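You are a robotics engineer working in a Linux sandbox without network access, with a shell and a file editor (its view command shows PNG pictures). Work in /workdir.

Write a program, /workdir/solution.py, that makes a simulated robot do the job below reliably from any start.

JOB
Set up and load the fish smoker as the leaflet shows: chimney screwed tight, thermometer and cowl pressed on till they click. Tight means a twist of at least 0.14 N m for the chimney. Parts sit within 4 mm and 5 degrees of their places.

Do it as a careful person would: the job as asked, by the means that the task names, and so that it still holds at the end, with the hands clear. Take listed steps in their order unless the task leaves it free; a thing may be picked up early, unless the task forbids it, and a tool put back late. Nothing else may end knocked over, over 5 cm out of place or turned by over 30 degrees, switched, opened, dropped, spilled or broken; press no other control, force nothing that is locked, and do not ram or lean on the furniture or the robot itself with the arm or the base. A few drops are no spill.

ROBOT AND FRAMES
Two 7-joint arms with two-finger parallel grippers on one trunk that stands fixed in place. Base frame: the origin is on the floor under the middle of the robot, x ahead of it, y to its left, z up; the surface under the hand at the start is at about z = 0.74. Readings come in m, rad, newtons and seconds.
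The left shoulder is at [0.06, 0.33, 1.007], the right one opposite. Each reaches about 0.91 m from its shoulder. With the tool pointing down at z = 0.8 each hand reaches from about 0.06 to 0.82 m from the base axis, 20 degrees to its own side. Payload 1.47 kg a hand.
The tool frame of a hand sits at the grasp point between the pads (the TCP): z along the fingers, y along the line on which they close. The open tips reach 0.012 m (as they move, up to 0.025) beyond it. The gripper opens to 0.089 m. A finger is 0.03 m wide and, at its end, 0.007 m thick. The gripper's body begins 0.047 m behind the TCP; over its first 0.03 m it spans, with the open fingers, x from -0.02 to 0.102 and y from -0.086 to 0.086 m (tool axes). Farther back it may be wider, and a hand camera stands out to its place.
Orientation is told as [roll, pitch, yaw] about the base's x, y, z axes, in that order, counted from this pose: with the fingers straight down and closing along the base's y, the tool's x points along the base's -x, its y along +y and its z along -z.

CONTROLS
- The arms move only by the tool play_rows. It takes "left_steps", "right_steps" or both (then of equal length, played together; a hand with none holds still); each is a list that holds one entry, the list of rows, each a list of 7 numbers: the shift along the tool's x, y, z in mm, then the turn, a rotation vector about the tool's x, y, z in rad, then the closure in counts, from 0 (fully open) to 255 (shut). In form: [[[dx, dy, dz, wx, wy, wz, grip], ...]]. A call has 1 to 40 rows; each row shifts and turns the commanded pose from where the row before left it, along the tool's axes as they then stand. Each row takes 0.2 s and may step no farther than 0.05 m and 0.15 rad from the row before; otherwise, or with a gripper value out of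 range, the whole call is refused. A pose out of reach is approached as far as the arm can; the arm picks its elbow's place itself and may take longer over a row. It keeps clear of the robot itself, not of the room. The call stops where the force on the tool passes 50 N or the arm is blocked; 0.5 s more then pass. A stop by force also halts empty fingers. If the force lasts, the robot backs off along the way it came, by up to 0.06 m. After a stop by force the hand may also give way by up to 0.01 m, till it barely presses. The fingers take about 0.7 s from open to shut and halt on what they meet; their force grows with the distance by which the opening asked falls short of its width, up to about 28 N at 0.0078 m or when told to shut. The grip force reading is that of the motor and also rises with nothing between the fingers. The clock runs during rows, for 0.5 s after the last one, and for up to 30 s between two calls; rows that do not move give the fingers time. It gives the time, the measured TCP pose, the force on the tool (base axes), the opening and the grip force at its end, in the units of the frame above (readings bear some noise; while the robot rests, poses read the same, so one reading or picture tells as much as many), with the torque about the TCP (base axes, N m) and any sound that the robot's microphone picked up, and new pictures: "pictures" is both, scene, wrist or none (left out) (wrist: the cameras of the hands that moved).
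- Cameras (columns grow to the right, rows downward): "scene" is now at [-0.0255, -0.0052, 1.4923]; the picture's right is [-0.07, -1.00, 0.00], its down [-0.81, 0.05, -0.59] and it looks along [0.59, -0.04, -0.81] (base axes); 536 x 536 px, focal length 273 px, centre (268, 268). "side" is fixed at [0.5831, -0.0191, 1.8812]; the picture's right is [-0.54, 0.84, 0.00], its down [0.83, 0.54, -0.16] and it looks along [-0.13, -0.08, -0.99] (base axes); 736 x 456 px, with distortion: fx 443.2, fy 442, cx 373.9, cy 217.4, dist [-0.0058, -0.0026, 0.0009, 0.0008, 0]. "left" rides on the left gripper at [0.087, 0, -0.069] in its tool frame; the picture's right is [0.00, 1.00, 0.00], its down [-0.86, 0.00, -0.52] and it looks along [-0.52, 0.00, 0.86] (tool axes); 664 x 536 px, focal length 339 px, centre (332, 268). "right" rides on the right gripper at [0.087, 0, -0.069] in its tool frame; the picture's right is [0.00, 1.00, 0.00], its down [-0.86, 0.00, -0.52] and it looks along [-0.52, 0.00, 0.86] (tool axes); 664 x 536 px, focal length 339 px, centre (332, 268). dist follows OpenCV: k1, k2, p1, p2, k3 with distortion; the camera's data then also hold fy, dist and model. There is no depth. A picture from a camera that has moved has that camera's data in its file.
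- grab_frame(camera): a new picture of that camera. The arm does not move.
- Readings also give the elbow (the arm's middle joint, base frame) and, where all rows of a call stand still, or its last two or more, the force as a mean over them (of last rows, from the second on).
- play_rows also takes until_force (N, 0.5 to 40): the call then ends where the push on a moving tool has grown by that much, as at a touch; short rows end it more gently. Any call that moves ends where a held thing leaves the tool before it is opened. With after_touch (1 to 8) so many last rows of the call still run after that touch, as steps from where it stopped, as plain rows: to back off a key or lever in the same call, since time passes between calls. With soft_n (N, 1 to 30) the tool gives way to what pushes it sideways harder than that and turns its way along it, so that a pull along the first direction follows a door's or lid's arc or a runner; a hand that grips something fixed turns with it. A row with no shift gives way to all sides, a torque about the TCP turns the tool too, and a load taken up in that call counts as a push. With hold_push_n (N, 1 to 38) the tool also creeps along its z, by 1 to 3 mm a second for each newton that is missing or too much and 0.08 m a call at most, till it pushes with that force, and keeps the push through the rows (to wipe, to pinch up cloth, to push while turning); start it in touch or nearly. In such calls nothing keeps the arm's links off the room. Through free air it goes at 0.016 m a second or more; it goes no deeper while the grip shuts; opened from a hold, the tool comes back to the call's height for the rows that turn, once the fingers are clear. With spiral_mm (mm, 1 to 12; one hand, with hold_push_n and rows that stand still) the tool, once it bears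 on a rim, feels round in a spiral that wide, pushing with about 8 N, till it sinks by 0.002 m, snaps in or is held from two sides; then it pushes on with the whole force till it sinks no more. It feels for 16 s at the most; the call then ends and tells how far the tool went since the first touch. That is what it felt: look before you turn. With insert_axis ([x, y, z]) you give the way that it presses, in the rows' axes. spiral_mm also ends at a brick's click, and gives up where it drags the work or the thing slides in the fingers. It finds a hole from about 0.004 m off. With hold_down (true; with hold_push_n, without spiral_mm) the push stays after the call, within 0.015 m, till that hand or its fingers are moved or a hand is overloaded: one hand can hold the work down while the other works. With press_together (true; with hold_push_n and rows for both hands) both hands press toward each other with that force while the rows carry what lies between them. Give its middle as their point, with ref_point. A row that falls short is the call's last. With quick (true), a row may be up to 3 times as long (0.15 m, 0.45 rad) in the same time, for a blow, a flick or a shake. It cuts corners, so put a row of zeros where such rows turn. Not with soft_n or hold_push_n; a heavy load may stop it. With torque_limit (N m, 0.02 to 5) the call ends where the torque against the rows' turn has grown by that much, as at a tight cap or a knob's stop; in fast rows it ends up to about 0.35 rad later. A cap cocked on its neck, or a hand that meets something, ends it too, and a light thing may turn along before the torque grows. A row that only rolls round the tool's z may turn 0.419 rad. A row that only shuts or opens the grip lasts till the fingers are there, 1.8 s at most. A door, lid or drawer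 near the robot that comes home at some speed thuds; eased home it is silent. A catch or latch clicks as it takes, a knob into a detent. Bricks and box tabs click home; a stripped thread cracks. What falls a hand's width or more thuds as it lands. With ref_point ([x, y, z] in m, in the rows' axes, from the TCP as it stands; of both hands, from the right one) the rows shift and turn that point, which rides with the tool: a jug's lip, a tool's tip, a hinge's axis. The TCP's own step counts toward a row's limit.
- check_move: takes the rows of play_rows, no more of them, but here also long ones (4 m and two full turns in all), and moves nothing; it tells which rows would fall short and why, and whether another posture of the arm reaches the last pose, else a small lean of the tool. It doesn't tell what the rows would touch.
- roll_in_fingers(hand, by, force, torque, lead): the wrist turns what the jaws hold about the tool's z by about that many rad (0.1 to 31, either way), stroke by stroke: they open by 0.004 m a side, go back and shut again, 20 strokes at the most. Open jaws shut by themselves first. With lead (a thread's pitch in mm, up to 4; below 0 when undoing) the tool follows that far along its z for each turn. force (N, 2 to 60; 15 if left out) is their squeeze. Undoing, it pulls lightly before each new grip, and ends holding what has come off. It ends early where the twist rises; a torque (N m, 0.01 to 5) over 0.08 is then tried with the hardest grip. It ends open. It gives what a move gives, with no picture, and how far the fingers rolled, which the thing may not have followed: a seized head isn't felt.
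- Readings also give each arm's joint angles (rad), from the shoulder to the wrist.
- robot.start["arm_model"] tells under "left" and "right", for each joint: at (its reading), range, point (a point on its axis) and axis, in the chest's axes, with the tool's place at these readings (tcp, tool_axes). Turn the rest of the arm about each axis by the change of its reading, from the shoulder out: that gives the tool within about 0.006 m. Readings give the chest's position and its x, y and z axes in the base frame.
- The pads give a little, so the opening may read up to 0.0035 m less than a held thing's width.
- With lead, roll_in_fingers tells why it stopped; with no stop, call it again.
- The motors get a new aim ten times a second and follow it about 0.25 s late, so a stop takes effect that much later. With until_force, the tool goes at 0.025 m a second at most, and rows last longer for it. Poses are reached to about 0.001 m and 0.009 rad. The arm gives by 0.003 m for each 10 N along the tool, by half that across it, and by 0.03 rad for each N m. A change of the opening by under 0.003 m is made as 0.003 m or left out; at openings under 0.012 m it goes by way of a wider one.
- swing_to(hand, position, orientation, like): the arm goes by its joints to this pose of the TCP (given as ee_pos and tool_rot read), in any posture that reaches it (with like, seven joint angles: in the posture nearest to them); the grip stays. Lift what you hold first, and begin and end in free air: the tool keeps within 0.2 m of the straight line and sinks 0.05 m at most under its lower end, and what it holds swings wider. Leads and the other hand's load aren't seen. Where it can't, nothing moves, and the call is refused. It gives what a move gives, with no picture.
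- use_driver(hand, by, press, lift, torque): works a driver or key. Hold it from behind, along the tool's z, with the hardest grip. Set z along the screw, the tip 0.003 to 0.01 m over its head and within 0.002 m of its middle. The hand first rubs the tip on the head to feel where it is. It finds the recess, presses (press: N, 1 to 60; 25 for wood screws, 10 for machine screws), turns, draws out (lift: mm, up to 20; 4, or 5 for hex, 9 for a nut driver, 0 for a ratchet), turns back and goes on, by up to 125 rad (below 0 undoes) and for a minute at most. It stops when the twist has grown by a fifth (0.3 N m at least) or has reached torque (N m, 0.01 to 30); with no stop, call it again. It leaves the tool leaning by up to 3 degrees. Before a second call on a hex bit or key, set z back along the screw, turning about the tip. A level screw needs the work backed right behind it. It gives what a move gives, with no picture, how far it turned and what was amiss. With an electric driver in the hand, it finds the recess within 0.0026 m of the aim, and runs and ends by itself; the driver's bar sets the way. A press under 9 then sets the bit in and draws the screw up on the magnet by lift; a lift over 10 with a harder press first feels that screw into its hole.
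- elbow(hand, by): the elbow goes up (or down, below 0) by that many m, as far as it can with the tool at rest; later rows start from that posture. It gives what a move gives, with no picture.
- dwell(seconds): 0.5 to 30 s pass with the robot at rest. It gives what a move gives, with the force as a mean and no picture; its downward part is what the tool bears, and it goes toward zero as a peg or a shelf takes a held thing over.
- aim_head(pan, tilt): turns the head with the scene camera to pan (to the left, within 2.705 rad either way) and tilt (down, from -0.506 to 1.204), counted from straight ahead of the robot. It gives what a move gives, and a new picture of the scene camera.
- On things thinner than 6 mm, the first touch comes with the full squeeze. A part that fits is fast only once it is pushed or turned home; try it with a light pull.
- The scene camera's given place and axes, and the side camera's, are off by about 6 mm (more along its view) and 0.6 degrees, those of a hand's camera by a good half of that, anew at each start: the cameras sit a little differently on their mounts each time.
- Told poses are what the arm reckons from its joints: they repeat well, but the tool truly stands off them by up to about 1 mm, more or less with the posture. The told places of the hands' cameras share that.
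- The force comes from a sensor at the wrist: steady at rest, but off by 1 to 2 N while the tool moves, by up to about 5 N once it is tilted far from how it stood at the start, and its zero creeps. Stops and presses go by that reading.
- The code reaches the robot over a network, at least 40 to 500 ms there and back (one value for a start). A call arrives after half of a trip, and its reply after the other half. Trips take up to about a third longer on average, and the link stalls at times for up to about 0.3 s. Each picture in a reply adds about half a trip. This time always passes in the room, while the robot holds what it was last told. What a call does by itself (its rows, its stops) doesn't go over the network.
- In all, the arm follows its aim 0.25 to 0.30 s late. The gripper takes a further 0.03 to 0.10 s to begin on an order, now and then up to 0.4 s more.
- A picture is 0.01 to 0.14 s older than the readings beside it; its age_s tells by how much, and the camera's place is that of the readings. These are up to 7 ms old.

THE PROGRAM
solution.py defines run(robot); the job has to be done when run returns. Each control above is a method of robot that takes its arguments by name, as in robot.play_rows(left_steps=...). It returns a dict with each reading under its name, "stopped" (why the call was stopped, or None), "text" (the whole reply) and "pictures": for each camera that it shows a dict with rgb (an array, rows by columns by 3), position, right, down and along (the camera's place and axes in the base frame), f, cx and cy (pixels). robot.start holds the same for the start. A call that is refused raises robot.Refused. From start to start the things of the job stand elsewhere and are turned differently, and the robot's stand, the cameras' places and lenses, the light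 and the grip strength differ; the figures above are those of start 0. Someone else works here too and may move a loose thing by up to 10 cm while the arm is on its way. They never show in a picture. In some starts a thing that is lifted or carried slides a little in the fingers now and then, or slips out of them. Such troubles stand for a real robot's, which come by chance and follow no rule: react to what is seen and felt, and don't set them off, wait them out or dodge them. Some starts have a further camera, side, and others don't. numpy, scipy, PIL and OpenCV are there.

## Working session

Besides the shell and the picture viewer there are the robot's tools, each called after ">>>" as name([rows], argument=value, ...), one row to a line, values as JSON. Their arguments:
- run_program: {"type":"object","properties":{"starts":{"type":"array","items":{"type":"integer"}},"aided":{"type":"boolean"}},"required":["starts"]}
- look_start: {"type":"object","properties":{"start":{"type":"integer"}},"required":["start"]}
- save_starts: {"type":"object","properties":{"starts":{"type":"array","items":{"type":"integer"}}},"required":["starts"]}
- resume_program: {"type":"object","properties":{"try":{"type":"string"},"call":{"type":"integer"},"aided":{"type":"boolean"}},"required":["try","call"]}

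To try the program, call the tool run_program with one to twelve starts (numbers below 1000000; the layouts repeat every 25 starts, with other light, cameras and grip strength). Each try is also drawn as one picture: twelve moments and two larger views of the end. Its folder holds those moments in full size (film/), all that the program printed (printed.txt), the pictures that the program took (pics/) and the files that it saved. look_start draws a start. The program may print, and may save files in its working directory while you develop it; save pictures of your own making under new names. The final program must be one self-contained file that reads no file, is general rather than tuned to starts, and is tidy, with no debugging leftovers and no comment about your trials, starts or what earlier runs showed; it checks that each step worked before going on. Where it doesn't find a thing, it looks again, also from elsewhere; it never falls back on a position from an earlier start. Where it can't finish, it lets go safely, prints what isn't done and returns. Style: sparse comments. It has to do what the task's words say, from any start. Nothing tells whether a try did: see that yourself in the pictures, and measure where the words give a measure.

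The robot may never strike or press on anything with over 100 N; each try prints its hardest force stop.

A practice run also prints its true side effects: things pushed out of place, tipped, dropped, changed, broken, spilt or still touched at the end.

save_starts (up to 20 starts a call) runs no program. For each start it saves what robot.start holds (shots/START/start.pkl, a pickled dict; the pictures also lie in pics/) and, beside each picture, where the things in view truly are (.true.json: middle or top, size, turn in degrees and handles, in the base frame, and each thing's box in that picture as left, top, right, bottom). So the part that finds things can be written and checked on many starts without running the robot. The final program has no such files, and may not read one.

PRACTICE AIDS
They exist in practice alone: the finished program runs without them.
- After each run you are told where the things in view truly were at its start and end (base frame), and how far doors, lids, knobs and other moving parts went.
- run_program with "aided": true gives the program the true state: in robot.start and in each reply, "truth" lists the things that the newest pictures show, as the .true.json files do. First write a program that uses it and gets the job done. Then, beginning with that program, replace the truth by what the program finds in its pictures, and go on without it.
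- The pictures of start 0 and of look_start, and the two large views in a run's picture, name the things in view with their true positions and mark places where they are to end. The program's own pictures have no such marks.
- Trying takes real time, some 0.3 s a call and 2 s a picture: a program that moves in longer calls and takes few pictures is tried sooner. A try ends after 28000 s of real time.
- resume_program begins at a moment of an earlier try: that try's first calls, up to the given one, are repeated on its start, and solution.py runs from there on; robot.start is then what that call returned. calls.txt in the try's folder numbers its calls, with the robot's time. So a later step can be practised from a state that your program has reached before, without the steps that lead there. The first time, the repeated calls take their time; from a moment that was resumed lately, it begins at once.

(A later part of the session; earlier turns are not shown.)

```bash
cd /workdir; cat src/60_plan.py src/65_find.py src/70_job.py
```

```text
# ---------------------------------------------------------------- planning

HOVER, APPROACH, CLEAR, RELEASE = 65.0, 35.0, 42.0, 3.0
CLUTTER = Shape([oblong(1000, 1000, 55)], [block(1000, 1000, 0, 55)]), pose(TABLE * Z)
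OPEN_HAND = Balls(gripper_balls(89))


def backed(poses, by):
    return poses @ pose(-Z * by)


def sweep(a, b, long_way, bend):
    """Poses from a to b, turning about the vertical the short or the long way, on a path bent aside."""
    whole = Rotation.from_matrix(b[:3, :3] @ a[:3, :3].T)
    spin = wrap(2 * np.arctan2(*whole.as_quat()[2:]))
    tilt = (Rotation.from_rotvec(-spin * Z) * whole).as_rotvec()
    spin -= long_way * np.copysign(2 * np.pi, spin)
    way = b[:3, 3] - a[:3, 3]
    n = 2 + int(max((norm(way) + 2 * norm(bend)) / 35, np.hypot(spin, norm(tilt)) / 0.135))
    return np.array([pose(a[:3, 3] + s * way + np.sin(np.pi * s) * bend, s * spin * Z) @ pose(turn=s * tilt)
                     @ pose(turn=a[:3, :3]) for s in np.linspace(0, 1, n)])


def route(chain, start, goal, balls, things):
    """A low, clear way: straight up, across above any small thing that is not known, straight down.
    At the edge of the reach it leaves the last of the climb till it is under way."""
    def clear(path):
        return clearance(path, balls, [*things, CLUTTER]).min() > 10

    inward = unit((chain.shoulder - (start[:3, 3] + goal[:3, 3]) / 2) * [1, 1, 0])
    for bend, long_way in itertools.product((0, 70, 150), (False, True)):
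        paths = (sweep(*[shifted(T, Z * max(0, level - T[2, 3])) for T in (start, goal)], long_way, bend * inward)
                 for level in np.arange(min(goal[2, 3], 950), 1200, 15))
        for path in itertools.islice(filter(clear, paths), 0, 5, 2):
            for _ in range(5):
                reached = np.isfinite(chain.solve(path)[1])
                if reached[int(path[0, 2, 3] <= start[2, 3]):].all():
                    return [*path, goal]
                path[:, 2, 3] -= min(15, path[0, 2, 3] - start[2, 3]) * np.maximum(1 - np.arange(len(path)) / 3, 0)
                if not reached[3:].all() or not clear(path):
                    break
    return None


def rate(chain, poses, widths, things, back, margin=0.0):
    """The cost of working at each pose, infinite where it is out of reach, or blocked on the way back or up."""
    room = np.full(len(poses), np.inf)
    ways = [(by, 0) for by in (0, 15, 30) if by < back] + list(itertools.product({0, back}, (0, 12, 25, 45, 70, 100, 140)))
    for width, (by, up) in itertools.product(set(widths), ways):
        mine = (np.array(widths) == width) & (room > margin)
        if mine.any():
            room[mine] = np.minimum(room[mine], clearance(shifted(backed(poses[mine], by), up * Z), gripper_balls(width), things))
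    cost, free = np.full(len(poses), np.inf), room > margin
    if free.any():
        reach = chain.solve(np.vstack([poses[free], backed(poses[free], back)]))[1].reshape(2, -1).mean(0)
        cost[free] = 5 / (room[free] + 0.5) + reach
    return cost


# ---------------------------------------------------------------- finding

SEEN, FOUND, LIKELY, SURE = 0.28, 0.33, 0.4, 0.48


def likeness(views, shape, T, score):
    return score + (0.3 * (tint(views, shape.colour, apply(T, shape.marks)) - 0.5) if shape.colour else 0)


def best_fit(views, shape, T, spreads, others, pivot=np.eye(4), lead=0.06):
    """Fits within each spread in turn; a wider one counts only where it fits better by the lead."""
    fits = [fit(views, shape, T, spread, others, pivot) for spread in spreads]
    return max(fits, key=lambda found: found[1] + lead * (found is fits[0]))


def find_large(atlas, part, level, twins):
    """The best pose of a part on the level or below where it fell, away from its twins, and how well it fits. Ties go to
    its last pose, or to the way the smoker faces. What the robot does not move itself can only have been pushed a little."""
    known = [] if part.local is None else [part.pose]
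    heading = known[0][:3, 0] if known else (-0.3, -1, 0)
    guesses = atlas.guess_upright(part.shape, level, 4 + len(twins)) + known
    if part.fell is not None:
        guesses += guess_askew(atlas.views, part.shape, part.fell)
    guesses = [T @ flat(0, 0, 0, yaw) for T in guesses for yaw in (0, np.pi)
               if all(norm(T[:2, 3] - twin[:2, 3]) > 35 for twin in twins)]
    if part.done or len(part.turns) == 2:
        guesses = [T for T in guesses if T[:3, 0] @ heading > 0]
    if known and not part.grips:
        guesses = [T for T in guesses if norm(T - part.pose) < 120 and angle(T[:3, 0], heading) < rad(40)]
    fits = [fit(atlas.views, part.shape, T, part.spread) for T in guesses]
    return max([(T, likeness(atlas.views, part.shape, T, score)) for T, score in fits], default=(None, 0),
               key=lambda f: f[1] + 0.025 * (f[0][:3, 0] @ heading > 0) + 0.05 * any(norm(f[0] - T) < 10 for T in known))


def find_loose(views, part, centre, things):
    """The best pose of a fitting, or of a rod with its tab, near the centre where it rests on something; and its fit."""
    def judged(T, mm, degrees):
        T, score = fit(views, part.shape, T, (mm, mm, mm, degrees, degrees, degrees * (not part.round)), things, part.core)
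        room = clearance(T, part.balls(np.eye(4)), things)[0]
        taken = any(norm(((U - T) @ part.core)[:3, 3]) < 14 for shape, U in things if shape in (SPRATS, SALMON))
        return T, likeness(views, part.shape, T, score) - 0.02 * max(0, abs(room) - 4) - taken

    poses = [along(centre, axis) for axis in (Z, -Z, *directions(130))]
    if part.round:
        poses, keep = guess_shifts(views, part.shape, poses, centre, (24, 24, 21)), 6
    else:
        poses = [T @ flat(0, 0, 0, spin) @ inv(part.core) for T in poses if T[2, 2] > -0.3 for spin in rad(range(0, 180, 18))]
        poses, keep = guess_shifts(views, TAB, poses, centre, (15, 15, 15)), 14
    guesses = []
    for T in poses:
        if len(guesses) < keep and all(norm(rotvec(inv(U) @ T @ part.turns), axis=1).min() > rad(26) for U in guesses):
            guesses.append(T)
    fits = sorted([judged(T, 4, 12) for T in guesses], key=second)
    return max([judged(T, 2, 5) for T, _ in fits[-3:]], key=second)


# ---------------------------------------------------------------- the scene and the plans

class Scene:
    def __init__(self, robot):
        self.state = {"sounds": set(), **robot.start}
        self.hands = [Hand(robot, self.state, name) for name in ("left", "right")]
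        self.box = Part("fire box", BOX)
        self.stand, self.board = Part("rod stand", STAND, turns=1), Part("board", BOARD, turns=1)
        self.pans = [Part("wood chip pan", PAN, self.box, flat(x, 0, 9.5), PAN_GRIPS, floor=4, rise=60) for x in (31, -31)]
        self.plate = Part("drip plate", PLATE, self.box, flat(0, 0, 38), PLATE_GRIPS, floor=10, rise=35, proud=6, spread=ASKEW)
        self.chamber = Part("smoke chamber", CHAMBER, self.box, flat(0, 0, 45), CHAMBER_GRIPS, floor=4, rise=45, proud=6)
        rod = dict(grips=ROD_GRIPS, spares=ROD_SPARES, rise=125, proud=3.4, slants=(45, -45, 90, -90),
                   spread=(7, 7, 1.5, 0.3, 2, 3))
        self.sprats = [Part("sprat rod", SPRATS, self.chamber, SLOTS[i], **rod) for i in (0, 2, 3, 5)]
        self.salmon = [Part("salmon rod", SALMON, self.chamber, SLOTS[i], **rod) for i in (1, 4)]
        self.lid = Part("smoker lid", LID, self.chamber, flat(0, 0, 130), LID_GRIPS, turns=1, floor=4, rise=50, proud=6)
        fitting = dict(turns=12, spread=(5, 5, 4, 8, 8, 0))
        self.chimney = Part("chimney", CHIMNEY, self.lid, flat(*COLLAR, 35), CHIMNEY_GRIPS, CHIMNEY_HOLDS,
                            rise=45, near=20, rest=6.3, proud=11, **fitting)
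        self.thermometer = Part("thermometer", THERMOMETER, self.lid, flat(*PORT, 13), THERMOMETER_GRIPS, THERMOMETER_HOLDS,
                                rise=60, near=38, proud=15, **fitting)
        self.cowl = Part("chimney cowl", COWL, self.chimney, flat(0, 0, 30.5), COWL_GRIPS, COWL_HOLDS,
                         rise=40, near=18, proud=9, **fitting)
        self.rods, self.fittings = self.sprats + self.salmon, [self.chimney, self.thermometer, self.cowl]
        self.large = [self.box, self.stand, self.board, *self.pans, self.plate, self.chamber, self.lid]
        self.parts = self.large + self.rods + self.fittings

    def other(self, hand):
        return self.hands[hand is self.hands[0]]

    def things(self, *but):
        return [(p.shape, p.pose) for p in self.parts if p.local is not None and p not in but]

    def obstacles(self, *but):
        """The things, the leaflet that leans behind the fire box, and the wall to the right of the table."""
        if self.box.local is None:
            return self.things(*but)
        x, y = self.box.pose[:2, 3]
        return self.things(*but) + [(LEAFLET, pose((x + 125, y, TABLE), 0.42 * Y)), (WALL, pose((x, y - 650, TABLE)))]

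    def locate(self, atlas, part):
        """Searches the overview for a large part; tells whether it was found."""
        twins = [p.pose for p in self.parts if p.shape is part.shape and p is not part and p.local is not None]
        T, score = find_large(atlas, part, part.seat[2, 3] if part.done else TABLE + part.floor, twins)
        self.log("locate", part, atlas.views, T, score)
        if score < FOUND:
            return False
        if part.local is not None and norm(T[:3, 3] - part.pose[:3, 3]) < 5 and angle(T[:3, 0], part.pose[:3, 0]) < rad(2):
            return True
        if part.done:
            part, T = self.box, T @ inv(part.pose) @ self.box.pose
        part.set(T if part.grips else flat(*T[:2, 3], TABLE, yaw_of(T)), None)
        return True

    def patches(self, atlas, part):
        """Places at which the colour of a fitting shows on the table, or that of a rod's tab at any height."""
        x, y = np.moveaxis(atlas.places - self.box.pose[:2, 3], 2, 0)
        if part.round:
            size, levels, near = 36, [TABLE + 25], (x > -300) & (x < 135) & (np.abs(y) < 340)
            things = self.things(part, self.board, self.stand, *self.rods, *self.fittings)
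        else:
            size, levels, near = 16, TABLE + np.arange(12, 160, 16), (x > -250) & (x < 200) & (np.abs(y - 150) < 370)
            things = self.obstacles(part, self.stand)
        allowed = np.array([near] * len(levels))
        for (mask, z), (shape, T) in itertools.product(zip(allowed, levels), things):
            places = np.c_[atlas.places[mask], np.full(mask.sum(), z - size / 2)]
            mask[mask] = shape.distance(apply(inv(T), places)) > 4
        return atlas.blobs(part.shape.colour, size, levels, allowed)

    def suspects(self, atlas, part):
        """Places at which a small part may lie, the last known one first.
        One that was dropped may also lie on the smoker, where its colour does not stand out."""
        centres = self.patches(atlas, part)
        if part.round:
            if part.setbacks and self.lid.done:
                centres += list(apply(self.lid.pose, grid(range(-90, 91, 45), (-45, 0, 45), [25])))
            fits = sorted([find_loose(atlas.views, part, centre, self.things(part)) for centre in centres], key=second, reverse=True)
            centres = [T[:3, 3] for T, score in fits if score > 0.15]
        else:
            centres += [(self.chamber.pose @ slot @ part.core)[:3, 3] for slot in SLOTS]
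        kept = [] if part.local is None else [part.centre]
        taken = [rod.centre for rod in self.rods if rod.local is not None]
        for centre in centres:
            if all(norm(centre - other) > 18 for other in kept + taken):
                kept.append(centre)
        return kept[:4 if part.round else 8]

    def hang_rods(self, views):
        """The rods hang on the stand's hooks; those with the orange fish carry the salmon."""
        hooks = [self.stand.pose @ hook for hook in HOOKS]
        hooks.sort(key=lambda T: tint(views, orange, apply(T, grid((-5, 5), (-40, -28, 28, 40), (0, -20)))))
        for rod, T in zip(self.rods, hooks):
            rod.set(T, self.stand)

    def way(self, hand, goal):
        """A clear path from where the hand is, with its load, or None."""
        balls = np.vstack([gripper_balls(hand.opening)] + ([hand.load.balls(hand.load.local)] if hand.load else []))
        return route(hand.chain, hand.pose, goal, balls, self.obstacles(hand.load) + [(OPEN_HAND, self.other(hand).pose)])

    def passable(self, hand, part, grip, goal):
        """Whether the hand could carry the part to the goal with this grip while the other one rests."""
        balls = np.vstack([gripper_balls(grip.width), part.balls(inv(grip.pose))])
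        things = self.obstacles(part) + [(OPEN_HAND, self.other(hand).rest)]
        return route(hand.chain, part.pose @ grip.pose, goal, balls, things) is not None

    def picks(self, hand, part, grips):
        """The grips that this hand can take, cheapest first."""
        poses = np.array([part.pose @ g.pose for g in grips])
        cost = np.array([g.cost for g in grips]) + np.where(poses[:, 2, 2] < -0.45, 0, np.inf)
        for T in part.failed:
            alike = (poses[:, :3, 1] @ T[:3, 1]) ** 8 + np.maximum(1 - norm(rotvec(inv(T) @ poses), axis=1) / 0.6, 0)
            cost += 2 * alike * (norm(poses[:, :3, 3] - T[:3, 3], axis=1) < 25)
        free = np.flatnonzero(np.isfinite(cost))
        if len(free):
            widths = [grips[i].wide for i in free]
            cost[free] += rate(hand.chain, poses[free], widths, self.obstacles(part), HOVER)
        return [(cost[i], grips[i]) for i in np.argsort(cost) if np.isfinite(cost[i])]

    def slants(self, part):
        """The ways by which the part slides into its seat freely."""
        skin, things = part.balls(np.eye(4)), self.things(part)
        return [0] + [x for x in part.slants if clearance(
            [part.above(part.near + s * (part.rise - part.near), s * x) for s in np.linspace(0, 1, 12)], skin, things).min() > 0.5]

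    def puts(self, hand, part, grips):
        """The ways to seat the part with these grips: cost, grip, turn in the seat, and slant."""
        ways = list(itertools.product(grips, part.turns))
        poses = np.array([part.seat @ turn @ grip.pose for grip, turn in ways])
        cost = rate(hand.chain, poses, [grip.width + 2 * RELEASE for grip, _ in ways], self.obstacles(part), CLEAR)
        slants = self.slants(part)
        ways = [(c + 0.7 * bool(x), grip, turn, x) for c, (grip, turn) in zip(cost, ways) if np.isfinite(c) for x in slants]
        reach = hand.chain.solve([part.above(part.rise, x) @ turn @ grip.pose for _, grip, turn, x in ways])[1] if ways else []
        return sorted([(way[0] + c / 2, *way[1:]) for way, c in zip(ways, reach) if np.isfinite(c)], key=first)

    def plan(self, part, hands=()):
        """The cheapest way to take the part to its seat: cost, hand and grip."""
        options = []
        for hand in hands or self.hands:
            picks = {grip: cost for cost, grip in self.picks(hand, part, part.grips)[:32]}
            if picks:
                options += [(cost + picks[grip], hand, grip, part.above(part.rise, x) @ turn @ grip.pose)
                            for cost, grip, turn, x in self.puts(hand, part, picks)]
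        for cost, hand, grip, goal in sorted(options, key=first)[:12]:
            if self.passable(hand, part, grip, goal):
                return cost, hand, grip
        return np.inf, None, None

    def meeting(self, giver, part, held):
        """Where the other hand can take a turned part along its axis: the giver's pose and the taker's grip."""
        taker, things = self.other(giver), self.obstacles(part)
        grips = [g for g in part.grips if g.cost == 0]
        n, wide = len(grips), grips[0].wide
        aloft, jaws = pose(2000 * Z), Balls(gripper_balls(part.holds[0].width + 2 * RELEASE))
        room = np.min([clearance([aloft @ backed(g.pose, b) for g in grips], gripper_balls(wide), [(jaws, aloft @ backed(held, a))])
                       for a, b in ((0, 0), (0, 25), (20, 0), (40, 0))], 0)
        pair = np.where(room > 1, 6 / (np.maximum(room, 0) + 2), np.inf)[(np.arange(n) - np.arange(n)[:, None]) % n]
        spins = np.array([flat(0, 0, 0, 2 * np.pi * i / n) for i in range(n)])
        axes = [axis for axis in directions(70) if axis[2] > -0.05 and axis[1] * taker.side > 0.2]
        best = np.inf, None, None
        for spot in self.box.pose[:3, 3] * Y + [(400, 0, 900), (380, 0, 980), (440, 0, 1050)]:
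            for T in [along(spot, axis) for axis in axes]:
                crossing = giver.side * (spot[1] - backed(T @ spins @ held, 250)[:, 1, 3])
                gives = rate(giver.chain, T @ spins @ held, [89] * n, things, CLEAR) + np.maximum(crossing + 60, 0) / 30
                if np.isfinite(gives).any():
                    takes = rate(taker.chain, T @ spins @ grips[0].pose, [wide] * n, things, HOVER)
                    cost = gives[:, None] + takes + pair
                    i, j = np.unravel_index(cost.argmin(), cost.shape)
                    best = min(best, (cost[i, j], T @ spins[i] @ held, grips[(j - i) % n]), key=first)
            if best[0] < 4:
                break
        return best

    def plan_handover(self, part, hands):
        """The cheapest grip by which one hand can pass a turned part to the other: cost, hand and grip."""
        options = [(cost + seat[0], hand, grip) for hand in hands
                   for seat in self.puts(self.other(hand), part, part.grips[:1])[:1]
                   for cost, grip in self.picks(hand, part, part.holds)[:8]]
        for cost, hand, grip in sorted(options, key=first):
            more, goal, _ = self.meeting(hand, part, grip.pose)
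            if more < np.inf and self.passable(hand, part, grip, goal):
                return cost + more + 3, hand, grip
        return np.inf, None, None

    def choose(self, part, hands):
        direct = self.plan(part, hands)
        return min(direct, self.plan_handover(part, hands), key=first) if part.holds and direct[0] > 6 else direct

    def free_places(self, part):
        """Places and their bases at which the part could wait: a slot or hook for a rod, else its own place or the tray."""
        if part in self.rods:
            return [(slot, self.chamber) for slot in SLOTS] + [(hook, self.stand) for hook in HOOKS]
        lying = pose(turn=part.pose[:3, :3])
        height = 4 - part.balls(lying)[:, 2].min()
        spots = [part.pose[:3, 3], *apply(self.stand.pose, grid((90, 30, -30), (-115, -190), [height]))]
        return [(flat(*spot, yaw) @ lying, None) for spot in spots for yaw in rad((0, 90, -90, 45, -45, 135, -135, 180))]

    def stopover(self, part, earlier=()):
        """A free place and its base from which the part can get to its seat, once the earlier parts are in theirs."""
        stood, best = (part.pose, part.on), (np.inf, None)
        for spot in self.free_places(part):
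            with part.bound_for(*spot):
                T = part.seat
                free = clearance(part.above(5), part.balls(np.eye(4)), self.things(part))[0] > 2.5
                cost = self.plan(part)[0] if free else np.inf
            if cost < best[0]:
                part.set(T, None)
                with foreseen(earlier):
                    best = min(best, (cost + self.choose(part, self.hands)[0], spot), key=first)
                part.set(*stood)
            if best[0] < (9 if part.round else 4):
                break
        return best[1]

    def pressing(self, part):
        """A hand, and the pose at which its shut fingertips rest on the middle of the fitting."""
        top, options = apply(part.seat, Z * part.shape.bounds[1][2]), []
        for hand, lean in itertools.product(self.hands, (0, 15)):
            edge = 12 if lean and part is self.thermometer else 0
            poses = np.array([tool(top, yaw, rad(lean)) @ pose((edge, 0, -tip_reach(0))) for yaw in rad(AROUND)])
            cost = rate(hand.chain, poses, [0] * len(poses), self.obstacles(part), CLEAR) + lean / 4
            options += [(c + 0.3 * norm(rotvec(inv(T) @ hand.pose)) + norm(T - hand.pose) / 500, hand, T) for c, T in zip(cost, poses)]
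        cost, hand, T = min(options, key=first)
        if cost == np.inf:
            raise Trouble(f"no hand can press on the {part.name}")
        return hand, T

    def viewpoints(self, point):
        """A hand, and poses from which it sees the point close up from three sides."""
        options = []
        for hand, back in itertools.product(self.hands, (80, 120)):
            yaws, leans = rad(grid(range(0, 360, 20), (0, 20))).T
            poses = backed(np.array([tool(point, *turn) for turn in zip(yaws, leans)]), back)
            cost = rate(hand.chain, poses, [89] * len(poses), self.obstacles(), 0, 10) + leans + back / 40
            total, chosen = 0, []
            for _ in range(3):
                i = cost.argmin()
                total, chosen = total + min(cost[i], 20), chosen + [i] * int(cost[i] < np.inf)
                cost = cost + 4 * np.maximum(1.9 - np.abs(wrap(yaws - yaws[i])), 0)
            options.append((total, hand, poses[chosen]))
        _, hand, poses = min(options, key=first)
        if len(poses) < 2:
            raise Trouble("no hand gets near enough for a look")
        return hand, poses

    def share(self, parts):
        """Deals out their places among like parts, and sorts them so that none stands in the way of a later one."""
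        places, costs = [part.place for part in parts], np.zeros((len(parts), len(parts)))
        for (i, part), (j, place) in itertools.product(enumerate(parts), enumerate(places)):
            part.place = place
            costs[i, j] = min(self.plan(part)[0], 100)
        for i, j in zip(*linear_sum_assignment(costs ** 2)):
            parts[i].place = places[j]

        def cost_as_last(last):
            with foreseen([part for part in parts if part is not last]):
                return self.plan(last)[0]

        return sorted(parts, key=cost_as_last, reverse=True)
```

```bash
cd /workdir; cat src/80_work.py src/90_run.py
```

```text
# ---------------------------------------------------------------- looking, picking and placing

NUDGES = [(0, 0), (0, 0), (-2, 0), (2, 0), (0, 2), (0, -2)]
WIDE_NUDGES = [(-5, 0), (5, 0), (-8, 0), (8, 0)]


class Worker(Scene):
    def travel(self, hand, goal):
        path = self.way(hand, goal)
        if path is None and not hand.load:
            self.park(hand)
            path = self.way(hand, goal)
        if path is None:
            raise Trouble(f"the {hand.name} hand has no clear way")
        hand.follow(path)

    def park(self, hand):
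        """Draws the hand up and in, and swings it to its rest from there."""
        if norm(hand.pose - hand.rest) < 5 and not hand.twisted():
            return
        wrist = (backed(hand.pose, 250)[:3, 3] - hand.chain.shoulder) * [1, 1, 0]
        inward = -unit(wrist) * max(0, norm(wrist) - 440)
        if norm((hand.pose - self.other(hand).pose)[:2, 3]) < 200:
            inward = inward + 130 * hand.side * Y
        high = shifted(hand.pose, inward + Z * max(0, 1070 - hand.pose[2, 3]))
        with contextlib.suppress(Trouble):
            hand.follow(self.way(hand, high) or [hand.pose])
        if norm(hand.pose - high) > 10:
            hand.play(hand.rows([shifted(backed(hand.pose, 20), 30 * Z), high], 20), until_force=10)
        hand.swing(hand.rest)

    def use(self, hand):
        self.park(self.other(hand))
        if hand.twisted():
            self.park(hand)

    def tour(self, hand, stops):
        views = []
        for T in stops:
            if norm(hand.pose - T) > 1:
                self.travel(hand, T)
            views.append(hand.look())
        return views

    def overview(self, shift):
        views = []
        for hand, (outer, inner) in zip(self.hands, ((280, 20), (-450, -170))):
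            self.park(self.other(hand))
            self.park(hand)
            hand.open(89)
            shots = []
            for x, y, z, lean in ((500, outer, 1150, 30), (500, inner, 1150, 30), (430, inner, 1050, 25)):
                self.travel(hand, tool(np.add((x, y, z), shift), 0, rad(lean)))
                shots.append(hand.picture())
            if hand.mount is None:
                hand.mount = find_mount([hand.robot.start["pictures"][hand.name], *map(first, shots)])
            views += [hand.view(*shot) for shot in shots]
        return views

    def survey(self, *sought):
        """Looks over the table, again and from elsewhere till the parts sought have shown."""
        top = [part for part in (self.plate, self.chamber, self.lid) if part.done][-1:] or [self.box]
        unseen = top + [part for part in self.large[1:] if not part.done]
        for shift in ((0, 0, 0), (-50, 50, 20), (40, 30, -25)):
            with contextlib.suppress(Trouble):
                atlas = Atlas(self.overview(shift))
                unseen = [part for part in unseen if not self.locate(atlas, part)]
                if self.box.local is None or self.stand.local is None:
                    continue
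                if all(rod.local is None for rod in self.rods):
                    self.hang_rods(atlas.views)
                sought = [part for part in sought if (part in unseen if part in self.large else not self.seek(atlas, part))]
                if not sought:
                    return

    def seek(self, atlas, part):
        """Goes up close to the places where a small part may be till it is sure how the part lies."""
        centres = self.suspects(atlas, part)
        best, part.local = (None, LIKELY if part.round else SURE), None
        for centre in centres:
            with contextlib.suppress(Trouble):
                hand, poses = self.viewpoints(centre)
                self.use(hand)
                views = self.tour(hand, poses)
                found = find_loose(views, part, centre, self.things())
                self.log("study", part, views, *found)
                best = max(best, found, key=second)
            if best[1] > SURE:
                break
        part.set(best[0], None)
        return part.local is not None

    def refit(self, part, views, *spreads, **how):
        T, score = best_fit(views, part.shape, part.pose, spreads, self.things(part, *[h.load for h in self.hands]), **how)
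        self.log("fit", part, views, T, score)
        if score < SEEN:
            raise Trouble(f"the {part.name} is not where it was")
        part.set(T, part.on)

    def refit_base(self, part, views):
        part.base.level()
        self.refit(part.base, views, SEATED)

    def refit_held(self, hand, view):
        """Measures the load, which may have slid down or turned between the pads. One picture tells little
        of how far away a small part is."""
        part = hand.load
        pads, spreads = hand.pads(), [(0.1, 0.05, 7, 0.3, 0.5, 0.3), (5, 0.15, 8, 0.3, 8, 0.4)]
        if part.round:
            pads = frame(pads[:3, 3], pads[:3, 3] - view.eye, pads[:3, 1])
            spreads = [(3, 0.2, 0.25, 2, 5, 2), (7, 0.2, 5, 4, 12, 4)]
        elif part is self.chamber:
            spreads = [(1, 0.6, 2, 2, 1, 0.5), (5, 0.3, 8, 4, 10, 0.5)]
        T, score = best_fit([view], part.shape, part.pose, spreads, self.things(part), inv(part.pose) @ pads)
        self.log("held", part, [view], T, score)
        pried_open = part is self.chamber and hand.opening > hand.width + 1
        if score < SEEN or pried_open:
            raise Trouble(f"the {part.name} does not sit in the fingers as it should")
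        part.set(T, hand)

    def sight(self, hand, stop):
        """Views from the stop and from a pose beside it, whichever is nearer first."""
        asides = np.array([shifted(stop @ pose(v), 15 * Z) for v in (40 * Y, -40 * Y, -40 * X, 40 * X)])
        cost = rate(hand.chain, asides, [hand.opening] * 4, self.obstacles(), 0, 6)
        stops = [asides[cost.argmin()]] * int(cost.min() < np.inf) + [stop]
        return self.tour(hand, stops[::-1] if norm(hand.pose - stop) < 5 else stops)

    def glance(self, hand, part, grip, *spreads):
        """Comes close to the grip; gives the part's pose as it shows from there, and how well that fits."""
        other = self.other(hand)
        self.travel(hand, backed(part.pose @ grip.pose, HOVER))
        hand.move(backed(part.pose @ grip.pose, APPROACH))
        view, hiding = hand.look(), self.things(part) + [(Balls(gripper_balls(other.opening)), other.pose)]
        found = best_fit([view], part.shape, part.pose, [(3, 3, 2, 2, 2, 0), *spreads], hiding)
        self.log("glance", part, [view], *found)
        return found

    def grasp(self, hand, part, grip):
        goal = part.pose @ grip.pose
        hand.move(backed(goal, APPROACH))
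        if hand.feel(goal, 6, 4) < max(2.5, grip.bite - 4):
            if self.state["stopped"]:
                hand.move(backed(hand.pose, 1.5))
            short = (inv(hand.pose) @ goal)[2, 3]
            hand.shut()
            self.log("grip", part, hand, short)
            if max(grip.width - 4.5, 1.5) < hand.opening < grip.width + 2.5:
                hand.load, hand.origin, hand.width, part.fell = part, (part.pose, part.on), hand.opening, None
                part.set(hand.pose @ pose(short * Z) @ inv(grip.pose), hand)
                return
            hand.open(grip.wide)
        part.failed.append(goal)
        hand.move(backed(goal, HOVER))
        raise Trouble(f"the fingers did not get round the {part.name}")

    def let_go(self, hand, on):
        part = hand.load
        if part.on is hand:
            part.set(part.pose, on)
        hand.open(hand.width + 2 * RELEASE + 2)
        hand.load = None
        hand.move(backed(hand.pose, CLEAR), slack=CLEAR - 18)

    def pick(self, part):
        """Takes the part up; gives the hand that can seat it, or None if there is none."""
        measured = None
        for _ in range(4):
            cost, hand, grip = self.choose(part, self.hands)
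            if measured not in (None, hand):
                _, hand, grip = min((cost + 3, hand, grip), self.choose(part, [measured]), key=first)
            if hand is None:
                return None
            self.use(hand)
            hand.open(grip.wide)
            if measured is hand:
                if self.glance(hand, part, grip)[1] < SEEN:
                    hand.move(backed(hand.pose, HOVER - APPROACH))
                    raise Trouble(f"the {part.name} has moved")
                self.grasp(hand, part, grip)
                if part not in self.rods:
                    self.clear_rails(hand)
                elif angle(part.pose[:3, 2], Z) > rad(8):
                    self.draw_out(hand)
                return self.hand_over(hand) if grip in part.holds else hand
            if part is self.lid and part.base and part.misfit()[0] > 50:
                self.refit_base(part, self.sight(hand, backed(part.seat @ grip.pose, HOVER)))
            spreads = [part.spread] if part.fell is None else [part.spread, ASKEW]
            self.refit(part, self.sight(hand, backed(part.pose @ grip.pose, HOVER)), *spreads)
            measured = hand
        raise Trouble(f"no hand suits the {part.name}")

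    def hand_over(self, giver):
        part, taker = giver.load, self.other(giver)
        _, goal, grip = self.meeting(giver, part, inv(part.local))
        if goal is None:
            raise Trouble(f"the hands cannot meet with the {part.name}")
        self.travel(giver, goal)
        with contextlib.suppress(Trouble):
            self.refit_held(giver, giver.look())
        taker.open(grip.wide)
        T, score = self.glance(taker, part, grip, (7, 7, 6, 10, 10, 0))
        if score > FOUND:
            part.set(T, giver)
        self.grasp(taker, part, grip)
        taker.origin = pose(giver.origin[0][:3, 3] + 10 * Z), None
        self.let_go(giver, None)
        self.park(giver)
        return taker

    def measure(self, hand, views):
        """Measures the load and what takes it; the lid hides the chamber, which is measured beforehand."""
        views.append(hand.look())
        self.refit_held(hand, views[-1])
        if hand.load is not self.lid:
            self.refit_base(hand.load, views)

    def clear_rails(self, hand):
        """Draws a load that lies under the rod stand out to the open side, so that it can be lifted."""
        part, outward = hand.load, -self.stand.pose[:3, 1]
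        rim = np.pad(part.shape.edges[:, :3], ((0, 0), (0, 1)))
        overhead = [(p.shape, p.pose) for p in (self.stand, *self.rods) if p.local is not None and not p.done]
        for way in np.arange(0, 100, 10)[:, None] * outward:
            if clearance([shifted(part.pose, way + up * Z) for up in range(28, 110, 6)], rim, overhead).min() > 6:
                if way.any():
                    hand.origin = shifted(part.pose, way), None
                    hand.move(shifted(hand.pose, 28 * Z), shifted(hand.pose, 28 * Z + way))
                return

    def draw_out(self, hand):
        """Lifts a rod that has fallen askew gently; if it was caught under a rail before, it is turned aside first."""
        start, rod = hand.pose, hand.load
        turned = pose(start[:3, 3], 0.35 * (-1, 0, 1)[rod.setbacks % 3] * Z) @ pose(turn=start[:3, :3])
        outward = rod.pose[:3, 2] if rod.pose[2, 2] > 0.7 else Z
        hand.play(hand.rows([turned, shifted(turned, 100 * outward)], 5, 0.03), until_force=5, soft_n=1)
        if hand.pose[2, 3] < start[2, 3] + 60:
            hand.move(start)
            self.let_go(hand, None)
            raise Trouble("the rod is caught")

    def carry(self, hand):
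        """Carries the load to the entry of its seat; gives the slant of the way in."""
        part = hand.load
        for _, _, turn, slant in self.puts(hand, part, [Held(hand)]):
            path = self.way(hand, part.above(part.rise, slant) @ turn @ inv(part.local))
            if path:
                part.local = part.local @ inv(turn)
                hand.follow(path)
                return slant
        raise Trouble(f"the {part.name} has no way to its place")

    def enter(self, hand, slant):
        """Takes the load from the entry to just above its seat."""
        part = hand.load
        entry = part.above(part.rise, slant) @ inv(part.local)
        hand.move(entry)
        if hand.feel(part.above(part.near) @ inv(part.local), 10, 5) > 6:
            hand.move(entry)
            raise Trouble(f"the {part.name} catches on its way in")

    def wiggle(self, hand, aim):
        """Circles and twists the load lightly on its rim, so that it sinks in."""
        seat, turns = hand.load.seat, np.linspace(0, 2 * np.pi, 30)
        sizes = np.sqrt(np.abs(np.sin(turns / 2)))
        steps = [flat(2.5 * s * np.sin(3 * a), 2.5 * s * np.cos(3 * a), -1.5, rad(1.2) * s * np.sin(2 * a)) for a, s in zip(turns, sizes)]
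        hand.play(hand.rows([seat @ step @ inv(seat) @ aim for step in steps]) + hand.still(2))

    def lower(self, hand):
        """Takes the load to its seat and down till it rests; tries to either side where it catches on an edge."""
        part, views = hand.load, []
        nudges, yielding = (NUDGES + WIDE_NUDGES, {"soft_n": 1}) if part is self.thermometer else (NUDGES, {})
        slant = self.carry(hand)
        self.measure(hand, views)
        self.enter(hand, slant)
        for x, y in nudges:
            self.measure(hand, views)
            aim, views = part.seat @ inv(part.local), []
            pads = aim @ inv(hand.pose) @ hand.pads()
            aim = shifted(aim, pads[:3, :2] @ (x, y))
            hand.move(shifted(aim, (part.near - 2) * Z))
            hand.feel(shifted(aim, -6 * Z), 10 if part.round else 6, 1.2, **yielding)
            self.log("down", part, hand, aim)
            for _ in range(3 * (part in (self.lid, self.chimney))):
                if hand.holds() and hand.pose[2, 3] - aim[2, 3] > part.rest + 1.1:
                    self.wiggle(hand, shifted(aim, part.rest * Z))
                    self.log("down", part, hand, aim)
            if not hand.holds():
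                raise Trouble(f"the {part.name} left the fingers")
            if hand.pose[2, 3] - aim[2, 3] < part.proud:
                return
            hand.move(shifted(aim, (part.near + 3) * Z))
        raise Trouble(f"the {part.name} does not go down into its place")

    def set_down(self, hand):
        """Takes the load to a seat that leaves it room all round."""
        self.enter(hand, self.carry(hand))
        hand.feel(hand.load.above(-20) @ inv(hand.load.local), 6, 1.5)

    def put_back(self, hand):
        """Stands the load where it came from, or failing that on whatever is below it."""
        part, (T, on) = hand.load, hand.origin
        try:
            with part.bound_for(T, None):
                self.set_down(hand)
        except Trouble:
            if hand.holds():
                hand.feel(shifted(hand.pose, -350 * Z), 6, 4)
        if hand.holds():
            part.set(part.pose, on)

    def empty(self, hand):
        """Frees the hand. A load that has slipped out is first looked for at the nearer end of its way."""
        part = hand.load
        hand.play(hand.still(4))
        if hand.holds():
            with contextlib.suppress(Trouble):
                self.park(self.other(hand))
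            self.put_back(hand)
        if not hand.holds():
            part.fell = part.pose
            part.set(*min(hand.origin, (part.seat, part.base), key=lambda end: norm((end[0] - part.pose)[:2, 3])))
        self.let_go(hand, None)


# ---------------------------------------------------------------- the job

TWIST = 0.21


class Job(Worker):
    def tighten(self, hand):
        """Turns on in small steps; tells whether the wrist has come to bear the twist."""
        idle = hand.read("wrist_torque")[2]
        hand.shut()
        for _ in range(45):
            hand.play([[0, 0, 0, 0, 0, 0.015, hand.grip]] + hand.still(2))
            self.log("twist", hand.load, round(hand.read("wrist_torque")[2] - idle, 2))
            if hand.read("wrist_torque")[2] - idle > TWIST - 0.02:
                return hand.holds()
        return False

    def screw(self, hand):
        """Runs the chimney down its thread; if it binds early or does not come tight, it is taken out again."""
        rolled = 0
        for _ in range(3):
            stopped = hand.call("roll_in_fingers", hand=hand.name, by=20, force=20, torque=TWIST, lead=2)
            rolled += abs(self.state["fingers rolled"])
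            self.log("roll", hand.load, rolled, hand.pose[:3, 3], stopped)
            if stopped:
                break
        if rolled < 3 * np.pi or not self.tighten(hand):
            for _ in range(2):
                if hand.call("roll_in_fingers", hand=hand.name, by=-20, force=20, lead=-2):
                    break
            hand.shut()
            raise Trouble("the chimney does not come tight")
        self.chimney.fasten()

    def press(self, part):
        """Presses on the fitting with the shut fingertips till it clicks."""
        hand, goal = self.pressing(part)
        self.use(hand)
        hand.shut()
        self.travel(hand, shifted(goal, 28 * Z))
        for force in (30, 38):
            hand.feel(shifted(goal, -40 * Z), force, 1.5, soft_n=3)
            self.log("down", part, hand, goal)
            if self.state["sounds"] & {"snap", "click"}:
                part.fasten()
            if part.done or hand.pose[2, 3] < goal[2, 3] - 5:
                break
        hand.move(shifted(goal, CLEAR * Z))
        if not part.done:
            raise Trouble(f"the {part.name} does not click")

    def check(self, hand, part):
        views = self.sight(hand, hand.pose)
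        part.level()
        if part not in (self.chamber, self.lid):
            with contextlib.suppress(Trouble):
                self.refit_base(part, views)
        self.refit(part, views, (3, 3, 1, 1, 1, 2), (5, 5, 10, 6, 6, 4), lead=0.025)
        aside, raised, turned = part.misfit()
        self.log("misfit", part, part.misfit())
        if aside > 3.5 or raised > 4 or turned > 4.5:
            raise Trouble(f"the {part.name} sits {aside:.1f} mm aside, {raised:.1f} mm high and {turned:.1f} degrees off")
        part.done = True

    def shift(self, part, earlier=()):
        """Moves the part to a stopover, if there is one."""
        spot = self.stopover(part, earlier)
        if spot:
            with part.bound_for(*spot):
                hand = self.pick(part)
                if hand:
                    (self.lower if part.base else self.set_down)(hand)
                    self.let_go(hand, part.base)
            if part.round:
                self.find(part)

    def make_room(self):
        """Moves aside the fittings that the smoker would wall in."""
        for i, part in enumerate(self.fittings):
            earlier = [self.chamber, self.lid, *self.fittings[:i]]
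            with foreseen(earlier):
                walled_in = part.local is not None and self.choose(part, self.hands)[0] > 11
            if walled_in:
                with contextlib.suppress(Trouble):
                    self.shift(part, earlier)
                self.free_hands()

    def fetch(self, part):
        """Takes the part up, by way of a stopover where no single grip gets it to its seat."""
        hand = self.pick(part)
        if hand is None:
            self.shift(part)
            hand = self.pick(part)
        if hand is None:
            raise Trouble(f"no grip takes the {part.name} to its place")
        return hand

    def seat(self, part):
        hand = self.fetch(part)
        self.state["sounds"] = set()
        self.lower(hand)
        if part is self.chimney:
            self.screw(hand)
        self.let_go(hand, part.base)
        if not part.round:
            self.check(hand, part)
        elif not part.done:
            self.press(part)

    def free_hands(self):
        for hand in self.hands:
            if hand.load:
                with contextlib.suppress(Trouble):
                    self.empty(hand)

    def find(self, *parts):
        self.survey(*parts)
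        for part in parts:
            if part.local is None:
                raise Trouble(f"the {part.name} is nowhere to be seen")

    def fit_in(self, *parts):
        """Seats the parts one by one; one that keeps failing waits for the others."""
        unknown = [part for part in (self.box, self.stand, *parts) if part.local is None]
        if unknown:
            self.find(*unknown)
        queue = self.share(parts) if len(parts) > 1 else list(parts)
        while queue:
            part = queue[0]
            try:
                if part.setbacks:
                    self.find(part)
                self.seat(part)
            except Trouble as trouble:
                part.setbacks += 3 if part.local is None else 1
                if part.setbacks >= 6:
                    raise
                print(f"Trying again: {trouble}.")
                self.free_hands()
                if part.setbacks % 2 == 0:
                    queue.append(queue.pop(0))
            queue = [part for part in queue if not part.done]

    def assemble(self):
        self.survey(*self.large, *self.fittings)
        self.fit_in(*self.pans)
        self.fit_in(self.plate)
        self.make_room()
        self.fit_in(self.chamber)
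        self.fit_in(*self.sprats)
        self.fit_in(*self.salmon)
        self.fit_in(self.lid)
        self.survey(*self.fittings)
        for part in self.fittings:
            self.fit_in(part)

    def run(self):
        try:
            self.assemble()
        except Exception as trouble:
            print(f"Giving up: {trouble}.")
            self.free_hands()
        for hand in self.hands[::-1]:
            with contextlib.suppress(Trouble):
                self.park(hand)
        left = [part.name for part in self.parts if part.grips and not part.done]
        print("Not done: " + ", ".join(left) if left else "The smoker is set up and loaded.")


def run(robot):
    Job(robot).run()
```

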